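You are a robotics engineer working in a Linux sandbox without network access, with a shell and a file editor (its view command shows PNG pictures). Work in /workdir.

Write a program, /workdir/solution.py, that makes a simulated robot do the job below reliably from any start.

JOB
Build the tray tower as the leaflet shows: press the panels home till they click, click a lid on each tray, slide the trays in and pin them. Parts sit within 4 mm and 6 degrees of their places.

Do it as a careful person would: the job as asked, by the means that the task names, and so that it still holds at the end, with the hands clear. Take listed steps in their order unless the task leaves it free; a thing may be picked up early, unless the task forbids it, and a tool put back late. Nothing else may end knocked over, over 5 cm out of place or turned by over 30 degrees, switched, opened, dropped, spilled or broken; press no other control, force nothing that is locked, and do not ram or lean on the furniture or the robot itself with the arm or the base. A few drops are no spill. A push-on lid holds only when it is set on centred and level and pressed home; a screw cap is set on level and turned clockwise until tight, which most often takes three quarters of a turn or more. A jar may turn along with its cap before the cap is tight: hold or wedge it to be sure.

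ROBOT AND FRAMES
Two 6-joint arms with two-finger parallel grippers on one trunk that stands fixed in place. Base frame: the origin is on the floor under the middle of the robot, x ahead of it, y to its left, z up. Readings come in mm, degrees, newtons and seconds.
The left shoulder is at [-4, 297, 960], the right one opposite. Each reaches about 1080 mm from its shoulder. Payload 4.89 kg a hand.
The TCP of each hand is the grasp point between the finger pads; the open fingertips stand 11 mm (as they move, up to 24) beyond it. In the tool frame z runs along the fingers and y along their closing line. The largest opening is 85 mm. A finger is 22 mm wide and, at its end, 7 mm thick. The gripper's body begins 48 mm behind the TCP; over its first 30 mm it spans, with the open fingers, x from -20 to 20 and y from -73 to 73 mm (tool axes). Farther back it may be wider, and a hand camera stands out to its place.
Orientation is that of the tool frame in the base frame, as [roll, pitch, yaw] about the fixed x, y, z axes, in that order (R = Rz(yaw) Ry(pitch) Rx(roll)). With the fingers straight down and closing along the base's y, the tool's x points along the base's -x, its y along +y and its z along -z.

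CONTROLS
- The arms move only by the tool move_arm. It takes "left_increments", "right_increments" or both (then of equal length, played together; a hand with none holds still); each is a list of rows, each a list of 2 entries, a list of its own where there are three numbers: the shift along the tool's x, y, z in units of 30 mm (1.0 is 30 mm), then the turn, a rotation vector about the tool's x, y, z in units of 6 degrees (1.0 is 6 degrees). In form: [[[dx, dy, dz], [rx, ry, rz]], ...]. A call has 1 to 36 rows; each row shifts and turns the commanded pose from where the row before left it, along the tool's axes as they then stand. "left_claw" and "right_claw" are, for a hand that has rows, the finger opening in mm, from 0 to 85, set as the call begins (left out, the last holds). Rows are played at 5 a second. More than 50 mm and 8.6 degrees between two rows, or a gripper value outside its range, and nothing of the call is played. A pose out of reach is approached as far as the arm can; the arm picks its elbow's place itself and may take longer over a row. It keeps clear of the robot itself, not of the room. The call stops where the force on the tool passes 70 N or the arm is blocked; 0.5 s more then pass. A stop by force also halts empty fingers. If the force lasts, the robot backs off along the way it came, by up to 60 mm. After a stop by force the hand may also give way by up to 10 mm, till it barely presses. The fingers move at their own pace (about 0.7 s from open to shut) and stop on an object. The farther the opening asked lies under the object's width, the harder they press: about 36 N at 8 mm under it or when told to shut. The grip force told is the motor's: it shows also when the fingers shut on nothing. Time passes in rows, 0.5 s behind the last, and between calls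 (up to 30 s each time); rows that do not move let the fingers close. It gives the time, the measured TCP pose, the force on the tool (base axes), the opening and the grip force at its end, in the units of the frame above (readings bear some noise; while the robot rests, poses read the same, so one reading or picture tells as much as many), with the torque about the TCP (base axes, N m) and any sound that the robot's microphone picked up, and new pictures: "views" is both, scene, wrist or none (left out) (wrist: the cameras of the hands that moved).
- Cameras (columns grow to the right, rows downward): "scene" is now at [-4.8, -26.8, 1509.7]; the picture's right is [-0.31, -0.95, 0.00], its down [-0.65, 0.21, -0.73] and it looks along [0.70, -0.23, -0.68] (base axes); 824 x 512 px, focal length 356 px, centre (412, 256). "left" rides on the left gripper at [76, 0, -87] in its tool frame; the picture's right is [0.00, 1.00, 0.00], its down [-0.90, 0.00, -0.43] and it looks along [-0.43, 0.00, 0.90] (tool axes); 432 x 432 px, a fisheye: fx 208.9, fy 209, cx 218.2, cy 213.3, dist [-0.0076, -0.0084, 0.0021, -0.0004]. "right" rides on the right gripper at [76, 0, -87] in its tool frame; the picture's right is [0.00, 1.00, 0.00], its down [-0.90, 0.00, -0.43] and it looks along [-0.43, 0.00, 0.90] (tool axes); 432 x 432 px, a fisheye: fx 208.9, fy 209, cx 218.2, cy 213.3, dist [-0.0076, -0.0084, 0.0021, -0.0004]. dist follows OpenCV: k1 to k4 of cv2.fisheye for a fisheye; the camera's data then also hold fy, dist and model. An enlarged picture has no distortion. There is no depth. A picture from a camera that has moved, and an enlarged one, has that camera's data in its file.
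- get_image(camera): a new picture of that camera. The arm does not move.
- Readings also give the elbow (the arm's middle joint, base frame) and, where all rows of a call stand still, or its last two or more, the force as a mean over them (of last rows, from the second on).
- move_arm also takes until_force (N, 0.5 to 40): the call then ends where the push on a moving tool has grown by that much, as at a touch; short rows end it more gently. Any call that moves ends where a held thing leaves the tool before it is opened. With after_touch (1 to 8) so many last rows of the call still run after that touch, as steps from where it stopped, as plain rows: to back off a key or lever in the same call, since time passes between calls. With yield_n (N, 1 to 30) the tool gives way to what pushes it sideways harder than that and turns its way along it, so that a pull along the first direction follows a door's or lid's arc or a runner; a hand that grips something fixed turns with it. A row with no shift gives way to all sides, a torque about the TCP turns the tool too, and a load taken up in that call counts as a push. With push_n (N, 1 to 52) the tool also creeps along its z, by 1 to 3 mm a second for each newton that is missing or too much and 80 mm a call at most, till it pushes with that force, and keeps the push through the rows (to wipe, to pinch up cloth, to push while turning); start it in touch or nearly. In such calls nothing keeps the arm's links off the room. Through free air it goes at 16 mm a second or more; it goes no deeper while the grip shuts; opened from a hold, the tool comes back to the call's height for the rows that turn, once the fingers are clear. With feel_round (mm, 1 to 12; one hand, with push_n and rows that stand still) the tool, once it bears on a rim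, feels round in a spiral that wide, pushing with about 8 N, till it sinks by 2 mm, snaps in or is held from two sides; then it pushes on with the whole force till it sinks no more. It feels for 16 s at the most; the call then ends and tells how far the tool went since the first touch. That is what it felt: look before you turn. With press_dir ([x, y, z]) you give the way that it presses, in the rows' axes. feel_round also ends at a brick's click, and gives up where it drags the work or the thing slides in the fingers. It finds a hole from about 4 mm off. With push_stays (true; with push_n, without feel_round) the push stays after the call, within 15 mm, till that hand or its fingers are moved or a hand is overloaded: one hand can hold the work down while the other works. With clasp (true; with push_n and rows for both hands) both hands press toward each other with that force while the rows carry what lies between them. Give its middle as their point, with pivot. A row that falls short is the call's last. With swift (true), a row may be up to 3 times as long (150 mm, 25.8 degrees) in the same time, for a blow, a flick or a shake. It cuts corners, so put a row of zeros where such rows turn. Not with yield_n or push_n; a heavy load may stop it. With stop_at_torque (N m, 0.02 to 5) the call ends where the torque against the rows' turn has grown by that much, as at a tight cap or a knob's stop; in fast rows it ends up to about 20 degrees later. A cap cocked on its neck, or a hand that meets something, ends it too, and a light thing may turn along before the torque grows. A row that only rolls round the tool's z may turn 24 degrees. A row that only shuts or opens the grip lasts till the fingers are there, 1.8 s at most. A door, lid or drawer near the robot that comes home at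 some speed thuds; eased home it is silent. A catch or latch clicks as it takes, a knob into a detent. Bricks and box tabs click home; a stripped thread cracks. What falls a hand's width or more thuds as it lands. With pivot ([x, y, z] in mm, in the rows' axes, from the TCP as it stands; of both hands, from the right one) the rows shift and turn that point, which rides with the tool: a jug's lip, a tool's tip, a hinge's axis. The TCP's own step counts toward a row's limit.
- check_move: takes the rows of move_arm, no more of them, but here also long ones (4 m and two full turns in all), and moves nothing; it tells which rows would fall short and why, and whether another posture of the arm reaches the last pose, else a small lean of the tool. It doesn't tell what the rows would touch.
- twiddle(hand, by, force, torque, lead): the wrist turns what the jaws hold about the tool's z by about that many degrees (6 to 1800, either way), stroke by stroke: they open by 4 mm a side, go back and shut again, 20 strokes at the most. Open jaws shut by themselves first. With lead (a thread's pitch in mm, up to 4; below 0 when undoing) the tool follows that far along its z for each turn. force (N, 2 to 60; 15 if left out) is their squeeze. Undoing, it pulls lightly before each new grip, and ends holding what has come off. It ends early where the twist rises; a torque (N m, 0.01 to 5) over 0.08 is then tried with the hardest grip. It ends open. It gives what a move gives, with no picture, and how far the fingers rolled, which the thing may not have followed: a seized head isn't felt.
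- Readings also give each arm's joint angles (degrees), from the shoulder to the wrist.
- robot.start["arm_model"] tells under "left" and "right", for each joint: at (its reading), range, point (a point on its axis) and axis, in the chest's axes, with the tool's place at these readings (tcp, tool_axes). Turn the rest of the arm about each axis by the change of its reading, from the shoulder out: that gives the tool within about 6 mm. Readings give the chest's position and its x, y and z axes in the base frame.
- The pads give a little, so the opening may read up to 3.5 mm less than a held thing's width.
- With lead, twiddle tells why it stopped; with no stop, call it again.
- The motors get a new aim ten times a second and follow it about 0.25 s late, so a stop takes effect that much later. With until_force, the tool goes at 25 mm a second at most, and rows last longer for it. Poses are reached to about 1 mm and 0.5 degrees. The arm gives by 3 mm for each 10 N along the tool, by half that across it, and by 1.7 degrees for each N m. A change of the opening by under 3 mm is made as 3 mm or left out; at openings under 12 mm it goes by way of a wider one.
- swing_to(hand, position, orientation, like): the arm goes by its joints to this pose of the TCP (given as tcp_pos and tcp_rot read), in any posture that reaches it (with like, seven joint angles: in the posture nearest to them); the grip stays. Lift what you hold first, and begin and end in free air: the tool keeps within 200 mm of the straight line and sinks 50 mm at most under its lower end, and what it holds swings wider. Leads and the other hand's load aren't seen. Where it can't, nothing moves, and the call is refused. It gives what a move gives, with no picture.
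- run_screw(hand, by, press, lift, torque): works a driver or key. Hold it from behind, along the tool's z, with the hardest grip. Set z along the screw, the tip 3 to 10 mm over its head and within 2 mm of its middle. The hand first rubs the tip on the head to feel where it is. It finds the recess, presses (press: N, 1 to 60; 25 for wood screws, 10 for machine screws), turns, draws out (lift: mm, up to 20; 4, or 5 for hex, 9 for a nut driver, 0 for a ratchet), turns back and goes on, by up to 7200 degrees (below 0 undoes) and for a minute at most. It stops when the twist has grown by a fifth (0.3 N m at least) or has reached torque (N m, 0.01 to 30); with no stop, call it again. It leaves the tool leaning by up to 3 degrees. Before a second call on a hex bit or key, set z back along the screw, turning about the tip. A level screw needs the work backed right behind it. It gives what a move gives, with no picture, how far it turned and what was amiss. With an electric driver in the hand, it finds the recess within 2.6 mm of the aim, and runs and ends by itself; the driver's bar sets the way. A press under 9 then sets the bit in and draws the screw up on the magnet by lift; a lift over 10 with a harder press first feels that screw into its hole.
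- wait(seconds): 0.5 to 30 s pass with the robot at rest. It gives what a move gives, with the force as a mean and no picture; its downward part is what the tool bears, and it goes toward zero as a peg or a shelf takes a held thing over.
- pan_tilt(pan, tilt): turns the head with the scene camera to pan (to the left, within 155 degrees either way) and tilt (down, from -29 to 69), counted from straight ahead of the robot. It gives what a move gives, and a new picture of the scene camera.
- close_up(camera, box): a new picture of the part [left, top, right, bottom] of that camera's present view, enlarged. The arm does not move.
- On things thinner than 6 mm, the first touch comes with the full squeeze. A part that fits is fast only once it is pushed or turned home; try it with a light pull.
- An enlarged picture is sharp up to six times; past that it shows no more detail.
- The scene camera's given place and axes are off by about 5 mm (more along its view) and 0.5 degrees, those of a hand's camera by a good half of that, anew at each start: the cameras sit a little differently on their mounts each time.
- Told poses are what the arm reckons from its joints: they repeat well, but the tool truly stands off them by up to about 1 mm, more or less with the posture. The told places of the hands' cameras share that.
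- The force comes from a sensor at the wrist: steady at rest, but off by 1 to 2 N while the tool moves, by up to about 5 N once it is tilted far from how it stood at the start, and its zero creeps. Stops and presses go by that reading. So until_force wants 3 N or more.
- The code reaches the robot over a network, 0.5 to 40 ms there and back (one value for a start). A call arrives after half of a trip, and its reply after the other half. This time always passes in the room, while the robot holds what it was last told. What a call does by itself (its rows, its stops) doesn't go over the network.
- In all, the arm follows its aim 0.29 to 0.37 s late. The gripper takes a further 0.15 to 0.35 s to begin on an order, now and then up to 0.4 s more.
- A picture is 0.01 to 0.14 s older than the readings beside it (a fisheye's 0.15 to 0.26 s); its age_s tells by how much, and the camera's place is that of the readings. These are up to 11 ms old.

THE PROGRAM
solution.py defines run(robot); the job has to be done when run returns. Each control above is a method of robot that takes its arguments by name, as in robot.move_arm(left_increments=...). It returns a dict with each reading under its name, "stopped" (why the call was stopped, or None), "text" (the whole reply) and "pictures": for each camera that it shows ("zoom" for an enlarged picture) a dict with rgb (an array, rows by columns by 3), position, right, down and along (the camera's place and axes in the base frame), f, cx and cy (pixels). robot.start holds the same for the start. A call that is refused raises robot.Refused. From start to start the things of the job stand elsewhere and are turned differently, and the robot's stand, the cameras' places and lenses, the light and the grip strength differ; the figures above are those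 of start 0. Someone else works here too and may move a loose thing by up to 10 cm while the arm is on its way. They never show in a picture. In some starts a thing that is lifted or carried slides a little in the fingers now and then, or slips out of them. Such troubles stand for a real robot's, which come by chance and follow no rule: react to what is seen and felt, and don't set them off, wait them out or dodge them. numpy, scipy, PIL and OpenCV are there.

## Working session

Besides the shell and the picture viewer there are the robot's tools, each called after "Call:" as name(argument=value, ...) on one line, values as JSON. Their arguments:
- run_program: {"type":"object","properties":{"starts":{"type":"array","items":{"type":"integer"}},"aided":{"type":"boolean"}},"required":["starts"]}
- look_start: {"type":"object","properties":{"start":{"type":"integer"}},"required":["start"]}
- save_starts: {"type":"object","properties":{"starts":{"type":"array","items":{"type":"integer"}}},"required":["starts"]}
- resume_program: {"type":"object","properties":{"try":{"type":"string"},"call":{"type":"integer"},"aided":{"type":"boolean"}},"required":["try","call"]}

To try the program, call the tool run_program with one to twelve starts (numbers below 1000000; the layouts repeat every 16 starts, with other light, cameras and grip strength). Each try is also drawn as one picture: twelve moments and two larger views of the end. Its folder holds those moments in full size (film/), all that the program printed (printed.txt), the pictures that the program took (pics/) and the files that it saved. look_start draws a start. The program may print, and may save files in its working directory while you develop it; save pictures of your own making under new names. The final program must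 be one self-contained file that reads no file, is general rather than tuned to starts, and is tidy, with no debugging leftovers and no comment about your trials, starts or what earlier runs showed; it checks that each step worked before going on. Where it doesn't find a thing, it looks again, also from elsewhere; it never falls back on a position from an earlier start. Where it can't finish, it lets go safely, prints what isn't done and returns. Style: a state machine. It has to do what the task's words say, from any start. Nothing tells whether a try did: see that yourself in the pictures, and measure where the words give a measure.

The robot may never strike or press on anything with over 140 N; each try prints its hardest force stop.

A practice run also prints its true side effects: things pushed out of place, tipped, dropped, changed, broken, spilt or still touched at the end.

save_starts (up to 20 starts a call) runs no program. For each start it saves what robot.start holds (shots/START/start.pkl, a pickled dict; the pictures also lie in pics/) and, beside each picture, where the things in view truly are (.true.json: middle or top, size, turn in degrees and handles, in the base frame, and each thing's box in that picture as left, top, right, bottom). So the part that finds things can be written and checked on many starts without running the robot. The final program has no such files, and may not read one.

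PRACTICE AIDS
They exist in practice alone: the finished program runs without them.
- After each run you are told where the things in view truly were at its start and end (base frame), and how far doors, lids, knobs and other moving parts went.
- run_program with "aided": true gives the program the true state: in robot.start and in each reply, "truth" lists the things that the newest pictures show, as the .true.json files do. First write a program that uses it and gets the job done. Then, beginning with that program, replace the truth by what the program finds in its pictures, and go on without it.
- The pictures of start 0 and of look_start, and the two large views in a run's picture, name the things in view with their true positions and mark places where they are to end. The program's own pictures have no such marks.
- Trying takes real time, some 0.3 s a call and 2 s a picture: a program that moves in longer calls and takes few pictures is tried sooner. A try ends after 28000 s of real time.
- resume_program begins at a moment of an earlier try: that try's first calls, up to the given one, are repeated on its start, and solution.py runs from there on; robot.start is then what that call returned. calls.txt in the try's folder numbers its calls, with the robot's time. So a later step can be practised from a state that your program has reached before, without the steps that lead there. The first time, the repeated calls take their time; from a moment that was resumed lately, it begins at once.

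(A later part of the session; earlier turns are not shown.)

```bash
cd /workdir; cat src/i_builder.py
```

```text
# ---------------------------------------------------------------- the state machine

STEPS = PANELS + ("top",) + TRAYS + ("pin",)
HARDEST_PRESS = 56.0
MOST_TRIES = 24   # moves and setbacks for one step of the leaflet
MOST_MISSES = 3   # failed tries at a seat, before the thing is put down and taken anew
PROBES = ((0, 0), (1.3, 0), (-1.3, 0), (0, 1.1), (0, -1.1), (2.6, 0), (-2.6, 0), (0, 2.2), (0, -2.2), (4, 0), (-4, 0))


def make_parts():
    """All things, in the order in which they are best looked for."""
    parts = {name: Thing(name) for name in ("rack", "block") + TRAYS + ("leaflet", "base", "top") + PANELS + ("pin",)}
    parts.update({f"lid {number}": Thing(f"lid {number}", "lid") for number in range(1, len(TRAYS) + 1)})
    for name, offset in IN_HOLDER.items():
        parts[name].put(offset, parts[HOLDERS[name]])
    return parts


class Builder:
    """Each state is a method that does one step, checks it and returns the next state, or raises a Setback."""

    def __init__(self, robot):
        self.link = Link(robot)
        self.parts = make_parts()
        self.room = Room(list(self.parts.values()))
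        self.hands = [Hand(name, self.link, self.room) for name in HANDS]
        for hand, other in zip(self.hands, reversed(self.hands)):
            hand.other = other
        self.eyes = Eyes(self.link, self.room, self.parts, self.hands)
        self.planner = Planner(self.room, self.parts, self.hands)
        self.hand = None       # the one at work; the other rests
        self.move = None
        self.retreat = None    # where the hand backs off to if the present step fails
        self.focus = None      # where the present step takes place
        self.misses = 0        # failed tries at the seat with the present hold
        self.tries = Counter()

    def run(self):
        state = State.SURVEY
        while state is not State.DONE:
            try:
                debug("--", state.name, self.link.reading["clock"])
                state = getattr(self, state.name.lower())()
            except Setback as setback:
                print(f"{state.name.lower()}: {setback}")
                state = self.after_setback(state)
        undone = [name for name in STEPS if not self.parts[name].fitted]
        print("Not done: " + ", ".join(undone) if undone else "The tray tower is built and pinned.")

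    def step(self):
        """The part that the leaflet asks for next."""
        return next((name for name in STEPS if not self.parts[name].fitted), None)

    def after_setback(self, state):
        task = "finish" if state is State.FINISH else "survey" if state is State.SURVEY else self.step()
        self.tries[task] += 1
        if task == "finish":
            return State.FINISH if self.tries[task] < 3 else State.DONE
        if task == "survey":
            return State.SURVEY if self.tries[task] < 5 else State.DONE
        return State.RECOVER if self.tries[task] < MOST_TRIES else State.FINISH

    # ---- helpers

    def lost(self):
        return [thing.name for thing in self.room.missing() if thing.kind != "leaflet"]

    def look_round(self, point):
        self.eyes.look_over(self.hand, point)
        if self.hand.calibrated and any(thing.kind in LOOSE and thing.losses for thing in self.room.missing()):
            self.eyes.hunt(self.hand, point)
            self.eyes.look_over(self.hand, point)

    def choose_rest(self, hand):
        """Parks the hand where it hides the least of the table from the head."""
        table, area = self.room.table.place, self.eyes.work_area()
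        side = np.sign(hand.foot[1])
        view = copy.copy(self.eyes.scene_lens)

        def hiding(tool):
            view.boxes, view.balls = [], hand.balls(tool)
            return view.hidden(area).mean() - 0.0002 * side * apply(inv(table), tool[:3, 3])[1]

        rests = [flat(*hand.foot[:2], height, heading(table) + side * swing) @ shift(x=out) @ pointing(0)
                 for swing in range(-40, 70, 8) for out, height in ((380, 1180), (320, 1130))]
        for tool in sorted(rests, key=hiding):
            if self.room.margin(hand, [tool], OPEN) > 12:
                with suppress(NoWay):
                    hand.travel(tool)
                    return tool
        return hand.aim

    def park(self, hand):
        if difference(hand.aim, hand.rest)[0] > 10:
            hand.travel(hand.rest)

    def take_up(self, hand):
        """Makes this the hand at work."""
        self.park(hand.other)
        self.hand = self.planner.favourite = hand
        if not hand.calibrated:
            self.eyes.calibrate(hand)

    def tool_at(self, off=(0, 0, 0)):
        """The tool pose that puts the held thing this far from its seat."""
        return self.move.seat.place(off) @ inv(self.move.thing.offset)

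    def gone_in(self):
        """How far the held thing is from its seat, along the seat's axes."""
        seat = self.move.seat
        return (self.move.thing.place[:3, 3] - seat.place()[:3, 3]) @ seat.frame[:3, :3]

    def holding(self):
        grasp, gap = self.move.grasp, self.hand.gap
        return 8 < gap < grasp.opening - 3 if grasp.askew else max(1.2, grasp.width - 5) < gap < grasp.width + 3

    def check_hold(self):
        if not self.holding():
            raise Setback(f"the {self.move.thing.name} is not held as it should be")

    def confirm(self, thing, picture, refine=True):
        """Makes sure that the place of a thing is known exactly."""
        if self.eyes.locate(thing, picture, refine=refine) in (Sight.GONE, Sight.DOUBTFUL):
            self.focus = thing.place[:3, 3]
            thing.go_missing()
            raise Setback(f"the {thing.name} is not where it was")
        if thing.doubt > 2 * EXACT:
            raise Setback(f"the {thing.name} does not show well")

    def look_at_seat(self, refine):
        """Measures the held thing and what it is to go on, in one picture."""
        thing, seat, hand, _ = self.move
        self.check_hold()
        host = seat.parent and seat.parent.root
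        picture = hand.picture(np.vstack([apply(each.place, each.wire()) for each in (thing, host) if each]))
        if self.eyes.see_load(hand, picture) in (Sight.GONE, Sight.DOUBTFUL) and seat.action is not State.LAY:
            raise self.miss("does not sit in the fingers as it should")
        if host and seat.action is not State.SLIDE:
            self.confirm(host, picture, refine)

    def miss(self, what):
        self.misses += 1
        return Setback(f"the {self.move.thing.name} {what}")

    def probes(self):
        """Shifts round the seat, first along the way in which the fingers hold the thing least surely."""
        ways = unit(self.hand.aim[:3, :2].T * (1, 1, 0)) @ self.move.seat.frame[:3, :3]
        return np.array(PROBES) @ ways

    def lower(self, depth, step):
        """Lowers the held thing to this height over its seat. Tells whether something bore it before."""
        unloaded = self.hand.force
        while self.gone_in()[2] > depth:
            self.hand.slide_by((0, 0, -np.clip(self.gone_in()[2] + 0.5, step, 4.5)), 1.5)
            debug("down", self.gone_in(), self.hand.force - unloaded)
            self.check_hold()
            if (self.hand.force - unloaded)[2] > 2.5:
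                return self.gone_in()[2] > depth
        return False

    def enter(self):
        """Brings the held thing past the rim of its seat, or else to where it has sunk the deepest."""
        thing, seat, hand, _ = self.move
        over, heights, clicks = seat.lead_in[-1][2] - 2, [], self.link.clicks
        for probe in self.probes():
            hand.settle(self.tool_at(probe + (0, 0, over)), thing.offset[:3, 3])
            if not self.lower(max(over - 8, over / 2), 2) or self.link.clicks > clicks:
                return
            heights.append((self.gone_in()[2] + 0.2 * np.linalg.norm(probe), tuple(probe)))
            hand.slide_by((0, 0, over - self.gone_in()[2] + 1), 3)
        hand.settle(self.tool_at(np.add(min(heights)[1], (0, 0, over))), thing.offset[:3, 3])

    def set_down(self):
        """Lowers the held thing until something bears it. Tells whether that is its seat."""
        return self.lower(-18, 1.5) and self.gone_in()[2] < 6

    # ---- states

    def survey(self):
        """Finds the table, takes the arms out of the head's view and looks for all things."""
        tries = self.tries["survey"]
        pan, tilt = self.link.robot.start["head pan, tilt"]
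        first = self.link.robot.start if not tries else self.link.call("pan_tilt", pan=pan + (12, -12, 25, -25)[tries - 1], tilt=tilt)
        self.eyes.find_table(first["pictures"]["scene"])
        rests = [self.choose_rest(hand) for hand in self.hands]
        self.eyes.find_table(self.link.picture("scene", None, None))
        self.eyes.scan_scene()
        for hand, rest in zip(self.hands, rests):
            hand.rests_at(rest)
        middle = apply(self.room.table.place, (200, 330, 0))
        self.hand = self.planner.favourite = min(self.hands, key=lambda hand: np.linalg.norm(hand.foot - middle))
        return State.SEARCH

    def search(self):
        """Looks for what is missing from ever new places, then measures what only the head has seen."""
        hand = self.hand
        if self.focus is not None:
            self.look_round(self.focus)
        if self.lost():
            if not hand.load:
                self.park(hand)
            self.eyes.scan_scene()
        for spot in itertools.product((170, 380), (400, 180, 650), [0]):
            if self.lost():
                self.look_round(apply(self.room.table.place, spot))
        if self.parts["base"].known:
            self.take_up(hand)
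        for thing in self.room.standing():
            if thing.known and thing.doubt > HAND_DOUBT and not hand.load:
                self.eyes.look_over(hand, thing.place[:3, 3])
        if self.lost() and not self.room.fallen():
            raise Setback("cannot find: " + ", ".join(self.lost()))
        return State.PLAN

    def plan(self):
        """Chooses the next move; with a thing in hand, whether to go on with it or to put it away."""
        if self.hand.load:
            thing, seat, hand, grasp = self.move
            if self.misses >= MOST_MISSES or self.planner.seat_margin(hand, thing, grasp._replace(tool=inv(thing.offset)), seat) < -3:
                self.planner.note_failure(self.move)
                self.move = self.move._replace(seat=self.planner.put_away(self.move) or seat)
                self.misses = 0
            return State.CARRY
        if self.lost() and not self.room.fallen():
            return State.SEARCH
        self.tries[self.step()] += 1
        if self.step() is None or self.tries[self.step()] > MOST_TRIES:
            return State.FINISH
        move = self.planner.next_move(self.step())
        if move is None:
            raise Setback(f"no hand gets at the {self.step()} part")
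        debug("move", move.thing.name, move.seat.parent and move.seat.parent.name, move.hand.name, move.grasp[1:],
              self.planner.pick_margin(move.hand, move.thing, move.grasp), self.planner.seat_margin(move.hand, move.thing, move.grasp, move.seat))
        self.take_up(move.hand)
        self.move, self.misses = move, 0
        return State.PICK

    def pick(self):
        """Looks at the thing from just over it, takes it and lifts it."""
        thing, _, hand, grasp = self.move
        root, expected = thing.root, thing.place
        self.focus = expected[:3, 3]
        self.planner.note_failure(self.move)
        if in_tower(thing):
            self.confirm(root, self.eyes.tower_picture(hand))
        hand.travel(shift(*approach(thing, grasp)) @ thing.place @ grasp.tool, grasp.opening)
        if not in_tower(thing):
            picture = hand.picture(apply(root.place, root.wire()))
            if root is not thing:
                self.eyes.check_holder(root, picture, thing)
            if not thing.known:
                raise Setback(f"the {thing.name} does not stand in its holder")
            self.confirm(root, picture)
        distance, angle = difference(expected, thing.place)
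        if distance > 25 or angle > 15:
            self.planner.forget_failure(self.move)
            return State.PLAN
        if self.planner.pick_margin(hand, thing, grasp) < -2:
            return State.PLAN
        tool, way_in, way_out = thing.place @ grasp.tool, approach(thing, grasp), lift(thing)
        self.retreat = shift(*way_in) @ tool
        hand.play(line(hand.aim, self.retreat, 10) + line(self.retreat, shift(*0.64 * way_in) @ tool, 10), still=0)
        if hand.play(line(hand.aim, tool, 5), until_force=8):
            raise Setback(f"the fingers meet something on their way down to the {thing.name}")
        hand.settle(tool, (0, 0, 0))
        hand.play([], gap=0, free=False)
        debug("grip", hand.gap, hand.force)
        self.check_hold()
        x, _, z, _, tilt, _ = to_twist(inv(tool) @ hand.place)
        thing.put(inv(grasp.tool @ from_twist(np.array([x, 0, z, 0, tilt, 0]))), hand)
        hand.load, hand.pinch, thing.losses, self.retreat = thing, grasp.pinch, 0, None
        if hand.slide_by(way_out, 8):
            raise Setback(f"the {thing.name} does not come up")
        debug("lift", hand.gap, hand.force)
        self.check_hold()
        self.planner.forget_failure(self.move)
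        return State.CARRY

    def carry(self):
        """Brings the thing up to its seat, looking at both on the way."""
        thing, seat, hand, _ = self.move
        self.focus = seat.place()[:3, 3]
        if thing.fallen:
            hand.rise(160)
            self.check_hold()
            self.eyes.see_load(hand, hand.picture())
        if seat.action is State.SLIDE:
            self.confirm(seat.parent, self.eyes.tower_picture(hand))
        hand.travel(self.tool_at(seat.lead_in[0]))
        self.look_at_seat(refine=True)
        for off in seat.lead_in[1:]:
            self.retreat = self.tool_at(seat.lead_in[0])
            if hand.play(line(hand.aim, self.retreat, 10) + line(self.retreat, self.tool_at(off), 8)):
                raise Setback(f"the {thing.name} does not get to its seat")
            self.look_at_seat(refine=False)
        return seat.action

    def press(self):
        """Sets the thing into its seat and presses, step by step, until it clicks."""
        thing, _, hand, _ = self.move
        clicks, unloaded, touch = self.link.clicks, hand.force, None
        self.enter()
        while self.link.clicks == clicks:
            height, push = self.gone_in()[2], np.linalg.norm(hand.force - unloaded)
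            debug("press", self.gone_in(), hand.force - unloaded, hand.gap)
            if touch is None and push > 10:
                touch = height
            slid = touch is not None and height < touch - 4
            if slid or push > (HARDEST_PRESS if height < 8 else 25) or height < -18:
                if slid:
                    thing.put(inv(hand.place) @ shift(z=touch - 1 - height) @ thing.place, hand)
                if thing.kind == "back" and self.gone_in()[2] < 4:   # its faces look alike, but it clicks one way round only
                    thing.put(thing.offset @ turn("z", 180), hand)
                raise self.miss("slides in the fingers as it is pressed" if slid else "does not click home")
            hand.slide_by((0, 0, -np.clip(height - 2, 3, 5)), 1.5)
            self.check_hold()
        debug("home", self.gone_in(), hand.force - unloaded)
        return State.RELEASE

    def slide(self):
        """Slides the tray along its rails until it meets the back."""
        thing, seat, hand, _ = self.move
        base = seat.parent
        hand.settle(self.tool_at(seat.lead_in[-1]), apply(thing.offset, (0, 44, 0)))
        self.retreat = self.tool_at((0, TRAY_ENTRY - 12, 4))
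        for along, height in ((TRAY_ENTRY + 20, 7), (TRAY_ENTRY + 36, 2.5), (2.5, 1.5)):
            stopped = hand.slide_by(base.place[:3, :3] @ ((0, along, height) - self.gone_in()), 5, until_force=7)
            debug("slide", self.gone_in(), hand.force @ base.place[:3, :3], stopped)
            self.check_hold()
            if (stopped and self.gone_in()[1] < -2) or (along == TRAY_ENTRY + 36 and self.eyes.tower_gives_way(hand)):
                raise self.miss("tray catches in the tower")
        if not self.set_down():
            raise self.miss("tray does not come to lie on its rails")
        return State.RELEASE

    def thread(self):
        """Lowers the pin through the handles, feeling round where it catches."""
        thing, seat, hand, _ = self.move
        hand.settle(self.tool_at((0, 0, 130)), thing.offset[:3, 3])
        self.retreat = self.tool_at(seat.lead_in[0])
        for probe in self.probes():
            if probe.any():
                hand.play(line(hand.aim, self.tool_at(probe + (0, 0, self.gone_in()[2] + 4)), 2), free=False)
            stopped = hand.slide_by((0, 0, -self.gone_in()[2] - 3), 4, until_force=6)
            debug("thread", self.gone_in(), hand.force, stopped)
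            self.check_hold()
            if self.gone_in()[2] < 3:
                return State.RELEASE
        raise self.miss("does not go through the handles")

    def lay(self):
        """Lowers the thing until the table or its holder bears it."""
        thing, seat, hand, _ = self.move
        self.retreat = self.tool_at(seat.lead_in[0])
        if seat.parent:
            self.enter()
        else:
            hand.settle(self.tool_at((0, 0, 20)), thing.offset[:3, 3])
        if not self.set_down():
            self.misses = MOST_MISSES
            raise Setback(f"the {thing.name} does not come to rest where it is put down")
        return State.RELEASE

    def release(self):
        """Eases off, opens and draws the hand clear."""
        thing, seat, hand, _ = self.move
        hand.play(line(hand.aim, hand.place, 5), free=False)
        hand.play([], gap=hand.gap + 10, free=False)
        thing.fallen = seat.parent is None and thing.kind in HOLDERS
        thing.put(seat.offset if seat.parent else thing.place if thing.fallen else levelled(thing.place), seat.parent)
        hand.load, self.retreat = None, None
        hand.play(line(hand.aim, shift(*(seat.frame[:3, :3] @ seat.way_out)) @ hand.aim, 10))
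        return State.CHECK

    def check(self):
        """Looks whether the thing has stayed where it was let go."""
        thing, seat, hand, _ = self.move
        root = thing.root
        if seat.action is State.SLIDE:
            picture = self.eyes.tower_picture(hand)
            self.confirm(root, picture)
            self.eyes.see_tray(thing, picture)
            if thing.offset[1, 3] < seat.offset[1, 3] - 2:
                raise Setback(f"the {thing.name} tray stands out of the tower")
            thing.fitted = True
        elif thing.fallen:
            thing.last = thing.place
            self.eyes.examine(hand, thing)
        else:
            thing.fitted = seat.parent is self.parts["base"]
            self.confirm(root, hand.picture(apply(root.place, root.wire())))
        return State.PLAN

    def recover(self):
        """Backs the hand off and takes stock of what it holds."""
        hand, retreat = self.hand, self.retreat
        self.retreat = None
        if hand.load and not self.holding():
            self.focus = hand.load.place[:3, 3]
            hand.load.go_missing()
            hand.load = None
        if self.move and not hand.load:
            hand.play([], gap=max(self.move.grasp.opening, hand.gap + 8), free=False)
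        if retreat is not None:
            hand.play(line(hand.aim, retreat, 8))
        if hand.load and 0 < self.misses < MOST_MISSES and not self.room.missing():
            return State.PLAN
        hand.rise(200)
        return State.SEARCH

    def finish(self):
        """Puts down what the hand may still hold, and takes the hands clear."""
        hand = self.hand
        if self.retreat is not None:
            self.recover()
        if hand.load:
            seat = self.planner.put_away(self.move)
            if seat is None:
                raise Setback(f"there is no place to put the {hand.load.name} down")
            self.move = self.move._replace(seat=seat)
            self.carry()
            self.lay()
            self.release()
        self.park(hand)
        return State.DONE


def run(robot):
    Builder(robot).run()
```

```bash
cd /workdir; cat src/f_motion.py
```

```text
# ---------------------------------------------------------------- what is where, and moving among it

class Setback(Exception):
    """A step did not go as planned."""


class NoWay(Setback):
    """A hand has no clear way to a pose; it has not moved."""


class Thing:
    """A part. It stands by itself, or rides on its parent: another part or a hand."""

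    def __init__(self, name, kind=None):
        self.name, self.kind = name, kind or name
        self.parent, self.offset, self.children = None, None, []
        self.doubt = 0.0     # how far its place may be off
        self.last = None     # where it was before it went missing
        self.losses = 0      # how often it has gone missing since it was last picked up
        self.fallen = False  # it lies or leans anyhow, or was picked up so
        self.fitted = False  # it has been checked in its final seat

    @property
    def shape(self):
        return (FALLEN_SHAPES if self.fallen else SHAPES)[self.kind]

    @property
    def place(self):
        return self.offset if self.parent is None else self.parent.place @ self.offset

    @property
    def root(self):
        return self.parent.root if isinstance(self.parent, Thing) else self

    @property
    def known(self):
        return self.root.offset is not None

    def put(self, offset, parent=None):
        if isinstance(self.parent, Thing):
            self.parent.children.remove(self)
        self.parent, self.offset = parent, None if offset is None else squared(offset)
        if isinstance(parent, Thing):
            parent.children.append(self)

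    @property
    def middle(self):
        return apply(self.place, self.shape.middle)

    def go_missing(self):
        self.last, self.losses = self.place, self.losses + 1
        self.put(None)

    @contextmanager
    def imagined(self, offset, parent=None):
        before = self.offset, self.parent
        self.put(offset, parent)
        try:
            yield
        finally:
            self.put(*before)

    def family(self):
        return [self] + [thing for child in self.children for thing in child.family()]

    def members(self):
        """The shapes of this part and of all that rides on it, with their poses in its frame."""
        return [(self.shape, EYE)] + [(shape, child.offset @ offset)
                                      for child in self.children for shape, offset in child.members()]

    def wire(self):
        return np.vstack([apply(offset, shape.wire) for shape, offset in self.members()])

    def boxes(self, grow=0.0):
        return placed_boxes(self.shape, self.place.tobytes(), grow)


@lru_cache(maxsize=500)
def placed_boxes(shape, place, grow):
    return [box.placed(np.frombuffer(place).reshape(4, 4), grow) for box in shape.boxes]


class Room:
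    """The table with the wall at its right edge, and the things on it."""

    def __init__(self, things):
        self.table = Thing("table")
        self.things = things
        self.bumps = []   # tool poses at which a travelling hand met something

    def standing(self):
        """The things that stand on the table by themselves."""
        return [thing for thing in self.things if thing.parent is None and thing.known]

    def missing(self):
        return [thing for thing in self.things if thing.parent is None and not thing.known]

    def fallen(self):
        """The things that lie or lean anyhow, the uppermost first."""
        return sorted((thing for thing in self.standing() if thing.fallen), key=lambda thing: -thing.middle[2])

    def boxes(self, without=(), grow=0.0):
        return [box for thing in self.things if thing.known and thing not in without for box in thing.boxes(grow)]

    def keep_out(self):
        """The next table and the back of this one; all of it, as long as something tall has not been found."""
        depth, width = TABLE_SIZE
        zones = [Box((0, depth), (width + 15, 2 * width), (-20, 150)), Box((depth - 40, depth), (0, 2 * width), (0, 900))]
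        missing = {thing.kind for thing in self.missing()}
        if missing & {"rack", "block", "base"} or (missing & set(HOLDERS) and not self.fallen()):
            zones.append(Box((0, depth), (0, width), (-20, 185)))
        if "leaflet" in missing:
            zones.append(Box((430, depth), (150, width), (0, 280)))
        return [zone.placed(self.table.place) for zone in zones]

    def margins(self, hand, tools, gap, load=None, ignore=(), beside=(), zones=True):
        """For each tool pose, the room to spare before the arm, the hand or its load meets a limit.

        load is a thing with its pose in the tool frame. Things in ignore count for nothing; those in beside
        are worked on: the load may touch them, the pads may graze them, and the rest of the hand may come close.
        """
        tools = np.asarray(tools)
        joints, spare, balls = hand.arm.solve(tools)
        low, high = hand.arm.limits.T
        centres, radii = balls[..., :3], balls[0, :, 3]
        to_table = inv(self.table.place)
        on_table = apply(to_table, centres)
        margins = [3 * np.minimum(joints - low - 4, high - joints - 4).min(axis=1), spare - 7,
                   3 * (62 - np.abs(joints[:, 4] - 90)),
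                   (on_table[..., 1] - radii - 7 - self.table.doubt).min(axis=1),
                   (on_table[..., 2] - radii - 12).min(axis=1),
                   (np.hypot(centres[..., 0], centres[..., 1]) - radii - 130).min(axis=1)]
        if np.min(margins) < -25:
            return np.min(margins, axis=0)

        points, slack = gripper_points(round(gap))
        touching = slack < 2
        pads = np.flatnonzero(touching)
        if load:
            wire = apply(load[1], load[0].wire())
            points, slack = np.vstack([points, wire]), np.r_[slack, np.full(len(wire), 1.5)]
            touching = np.r_[touching, np.ones(len(wire), bool)]
            ignore = list(ignore) + load[0].family()
        points = points @ tools[:, :3, :3].transpose(0, 2, 1) + tools[:, None, :3, 3]
        on_table = apply(to_table, points)
        wall = on_table[..., 1] - self.table.doubt
        margins += [np.where(touching, 4 * wall, wall - 8).min(axis=1),
                    np.where(touching, 10 * on_table[..., 2] + 35, 4 * (on_table[..., 2] - slack)).min(axis=1)]

        other = hand.other.resting_balls()
        margins += [[ball_gap(some, other, radii) - 30 for some in centres],
                    [min(ball_gap(some[::7], other) - 30, ball_gap(some[::7], own[:24]) - 12)
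                     for some, own in zip(points, balls)]]

        things = [thing for thing in self.things if thing.known and thing not in ignore]
        worked_on = Boxes(box for thing in things if thing in beside for box in thing.boxes())
        rest = Boxes([box for thing in things if thing not in beside for box in thing.boxes(thing.root.doubt)]
                     + (self.keep_out() if zones else []))
        margins += [rest.clearance(centres, radii + 12), worked_on.clearance(centres, radii + 12),
                    rest.clearance(points, slack), 4 * worked_on.clearance(points[:, ~touching], slack[~touching], 8),
                    15 * worked_on.clearance(points[:, pads], 0, 1) + 15]
        return np.min(margins, axis=0)

    def margin(self, *args, **options):
        return self.margins(*args, **options).min()

    def route(self, hand, start, goal, gap, load):
        """Tool poses from start to goal, clear of everything; None if there is no way."""
        ends = [self.margin(hand, [end], gap, load) for end in (start, goal)]
        if ends[1] < -3:
            return None

        def attempt(stops):
            path = [start]
            for stop in stops:
                leg = glide(hand.arm, path[-1], stop)
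                if leg is None:
                    return None
                path += leg
            places = np.array(path)[:, :3, 3]
            if any(np.linalg.norm(place - bump[:3, 3]) < min(40, np.linalg.norm(place - places[0]))
                   for bump in self.bumps for place in places):
                return None
            needed = np.minimum(12, np.min([end - 1.5 + 0.1 * np.linalg.norm(places - tool[:3, 3], axis=1)
                                            for end, tool in zip(ends, (start, goal))], axis=0))
            for some in (slice(2, None, 5), slice(None)):
                if len(path[some]) and np.any(self.margins(hand, path[some], gap, load) < needed[some]):
                    return None
            return path

        def raised(tool, height, back=0.0):
            toward = unit((hand.foot - tool[:3, 3]) * (1, 1, 0))
            return shift(*(back * toward + (0, 0, max(height - tool[2, 3], 0)))) @ tool

        def ways():
            yield [goal]
            top = max(start[2, 3], goal[2, 3])
            for back, rise in itertools.product((0, 50), (0, 25, 50, 80, 120, 170, 230)):
                yield [raised(start, top + rise, back), raised(goal, top + rise, back), goal]
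            chance = np.random.default_rng(0)
            for _ in range(150):
                height = top + chance.uniform(0, 220)
                middle = (start[:3, 3] + goal[:3, 3]) / 2 + chance.uniform(-160, 160, 3)
                via = shift(middle[0], middle[1], height) @ pointing(chance.uniform(-180, 180), chance.uniform(-15, 15))
                yield [raised(start, chance.uniform(start[2, 3], height), chance.choice((0, 40))), via,
                       raised(goal, chance.uniform(goal[2, 3], height), chance.choice((0, 40))), goal]

        return next(filter(None, map(attempt, ways())), None)


def ball_gap(points, balls, radii=0.0):
    """The least distance between balls round the points and other balls (x, y, z, radius)."""
    return ((cdist(points, balls[:, :3]) - balls[:, 3]).min(axis=1) - radii).min()


@lru_cache(maxsize=None)
def gripper_points(gap):
    """Points on the gripper, and the distance that each is to keep from things."""
    wires = [box.wire(8 if i < 2 else 16) for i, box in enumerate(gripper_boxes(gap))]
    return np.vstack(wires), np.hstack([np.full(len(wire), 1.5 if i < 2 else 4.0) for i, wire in enumerate(wires)])


def line(start, goal, step):
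    """Evenly spaced poses on the straight way, without the start."""
    spin = Rotation.from_matrix(start[:3, :3].T @ goal[:3, :3]).as_rotvec(degrees=True)
    way = goal[:3, 3] - start[:3, 3]
    count = int(max(1, np.ceil(max(np.linalg.norm(way) / step, np.linalg.norm(spin) / min(step, 7)))))
    return [shift(*(way * share)) @ start @ from_twist(np.r_[0, 0, 0, spin * share])
            for share in np.arange(1, count + 1) / count]


def glide(arm, start, goal):
    """Poses on the straight way that ease in and out, rolling the way round that the wrist allows."""
    axis = np.cross(start[:3, 2], goal[:3, 2])
    swing = unit(axis) * np.degrees(np.arctan2(np.linalg.norm(axis), start[:3, 2] @ goal[:3, 2]))
    roll = heading(inv(from_twist(np.r_[0, 0, 0, swing]) @ start) @ goal)
    way = goal[:3, 3] - start[:3, 3]
    if max(np.linalg.norm(way), abs(roll), np.linalg.norm(swing)) < 0.01:
        return []
    for total in (roll, roll - np.copysign(360, roll)):
        count = 1 + int(1.4 * max(np.linalg.norm(way) / 44, np.hypot(total, np.linalg.norm(swing)) / 8)) + 1
        time = np.arange(1, count + 1) / count
        path = [pose(from_twist(np.r_[0, 0, 0, swing * share])[:3, :3] @ start[:3, :3], start[:3, 3] + way * share)
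                @ turn("z", total * share) for share in time - 0.45 * np.sin(2 * np.pi * time) / (2 * np.pi)]
        if np.abs(np.diff(arm.solve(np.array([start] + path))[0][:, 5])).max() < 90:
            return path
    return None


class Hand:
    """One arm with its gripper and camera."""

    def __init__(self, name, link, room):
        self.name, self.link, self.room = name, link, room
        start = link.robot.start
        self.arm = Arm(start["arm_model"][name], np.array(start["chest position"]))
        self.foot = self.arm.foot * self.arm.mirror
        self.lens = Picture(start["pictures"][name])
        self.correction = EYE
        self.calibrated = False
        self.aim = self.place
        self.rest, self.rest_balls = None, None
        self.other = None
        self.load = None
        self.pinch = None   # the point, in the tool frame, about which the load can swing

    @property
    def place(self):
        reading = self.link.reading
        return pose(Rotation.from_euler("xyz", reading[self.name + "_tcp_rot"], degrees=True).as_matrix(),
                    reading[self.name + "_tcp_pos"])

    @property
    def gap(self):
        return float(np.clip(self.link.reading[self.name + "_finger_gap"], 0, OPEN))

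    @property
    def force(self):
        return np.array(self.link.reading[self.name + "_ft_force"])

    def carrying(self):
        return self.load and (self.load, self.load.offset)

    def balls(self, tool):
        body = [np.r_[apply(tool, centre), radius] for centre, radius in
                (((0, 0, -10), 62), ((0, 0, -70), 78), ((80, 0, -100), 30))]
        return np.vstack([self.arm.solve(tool)[2], body])

    def resting_balls(self):
        """The room that this arm takes up while the other one works."""
        return self.balls(self.place) if self.rest is None else self.rest_balls

    def rests_at(self, tool):
        self.rest, self.rest_balls = tool, self.balls(tool)

    def play(self, path, gap=None, still=1, free=True, **options):
        """Runs through the poses. Returns why the robot stopped, or None. free: the tool touches nothing."""
        path = list(path)
        path += [path[-1] if path else self.aim] * still
        if gap is not None:
            options[self.name + "_claw"] = float(np.clip(gap, 0, OPEN))
        stopped = None
        while path and not stopped:
            rows = []
            for tool in path[:36]:
                twist = to_twist(inv(self.aim) @ tool)
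                rows.append([(twist[:3] / 30).tolist(), (twist[3:] / 6).tolist()])
                self.aim = tool
            path = path[36:]
            stopped = self.link.call("move_arm", **{self.name + "_increments": rows}, **options)["stopped"]
        distance, angle = difference(self.aim, self.place)
        if stopped or "push_n" in options or (free and (distance > 3 or angle > 1.2)):
            self.aim = self.place
        elif free:
            self.aim = self.aim @ from_twist(0.25 * to_twist(inv(self.aim) @ self.place))
        return stopped

    def slide_by(self, way, step=5.0, **options):
        """Shifts the tool in a straight line, maybe in touch with something."""
        return self.play(line(self.aim, shift(*way) @ self.aim, step), free=False, **options)

    def settle(self, goal, point):
        """Creeps up on the goal until the point, given in the tool frame, is where it belongs."""
        self.play(line(self.aim, goal, 5))
        for _ in range(4):
            miss = apply(goal, point) - apply(self.place, point)
            if np.linalg.norm(miss * (1, 1, 0.5)) < 0.3:
                return
            self.play([shift(*(0.8 * miss)) @ self.aim], free=False)

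    def travel(self, goal, gap=None):
        """Goes to the goal round everything that is known."""
        for _ in range(2):
            path = self.room.route(self, self.aim, goal, self.gap if gap is None else max(gap, self.gap), self.carrying())
            if path is None:
                raise NoWay(f"the {self.name} hand finds no clear way")
            stopped = self.play(path[1:], gap)
            if stopped:
                if not self.load or self.gap > 1:
                    self.room.bumps.append(self.place)
                raise Setback(f"the {self.name} hand was stopped on its way: {stopped}")
            distance, angle = difference(goal, self.place)
            if distance < 3 and angle < 1.5:
                return
        raise Setback(f"the {self.name} hand does not get to its goal")

    def rise(self, height):
        """Goes straight up until the hand and its load are this high over the table, if the arm reaches."""
        lowest = min([self.aim[2, 3] - 25] + ([apply(self.load.place, self.load.wire())[:, 2].min()] if self.load else []))
        if lowest < TABLE_HEIGHT + height:
            path = line(self.aim, shift(z=TABLE_HEIGHT + height - lowest) @ self.aim, 15)
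            margins = [self.room.margin(self, [tool], self.gap, ignore=self.room.things, zones=False) for tool in path]
            self.play(tool for tool, margin in itertools.takewhile(lambda pair: pair[1] > min(0, margins[0] - 2),
                                                                   zip(path, margins)))

    def face(self, point, views, bearing=None):
        """Goes to the first of the views of the point that it can reach: (yaw, pitch, distance) of the camera.

        The yaw counts from the bearing, or else from the line between the shoulder and the point.
        """
        if bearing is None:
            bearing = np.degrees(np.arctan2(point[1] - self.foot[1], point[0] - self.foot[0]))
        for yaw, pitch, distance in views:
            tool = pointing(bearing + yaw, pitch - 10.5)
            sight = tool @ CAMERA @ turn("x", 15)
            tool = shift(*(point - distance * sight[:3, 2] - sight[:3, 3])) @ tool
            if self.room.margin(self, [tool], self.gap, self.carrying()) > 10:
                with suppress(NoWay):
                    self.travel(tool)
                    return True
        return False

    def picture(self, points=None):
        """The whole picture of this hand's camera, or an enlarged one of the points."""
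        self.lens.frame = self.place @ CAMERA @ self.correction
        boxes = [box.placed(self.place, 1.5) for box in gripper_boxes(self.gap)[:-1]]
        return Picture(self.link.picture(self.name, self.lens, points), self.correction, boxes,
                       self.other.resting_balls())


class Link:
    """The calls to the robot, with its latest readings and the clicks that it has heard."""

    def __init__(self, robot):
        self.robot = robot
        self.reading = dict(robot.start)
        self.clicks = 0

    def call(self, control, **arguments):
        try:
            reply = getattr(self.robot, control)(**arguments)
        except self.robot.Refused as refusal:
            raise Setback(f"{control} was refused: {refusal}") from refusal
        self.reading.update(reply)
        self.clicks += sum(text.count("snap") + text.count("click")
                           for text in reply["text"].splitlines() if text.startswith("heard"))
        return reply

    def picture(self, camera, view, points):
        if points is None:
            return self.call("get_image", camera=camera)["pictures"][camera]
        pixels = view.project(points)
        size = np.array(view.rgb.shape[1::-1])
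        reach = size if view.bend is None else 0.85 * view.focal
        low = np.maximum(np.maximum(pixels.min(axis=0) - 5, view.middle - reach), 0)
        high = np.minimum(np.minimum(pixels.max(axis=0) + 5, view.middle + reach), size - 1)
        if np.any(high - low < 12):
            raise Setback(f"the {camera} camera does not face what it is to look at")
        return self.call("close_up", camera=camera, box=np.r_[low, high].astype(int).tolist())["pictures"]["zoom"]
```

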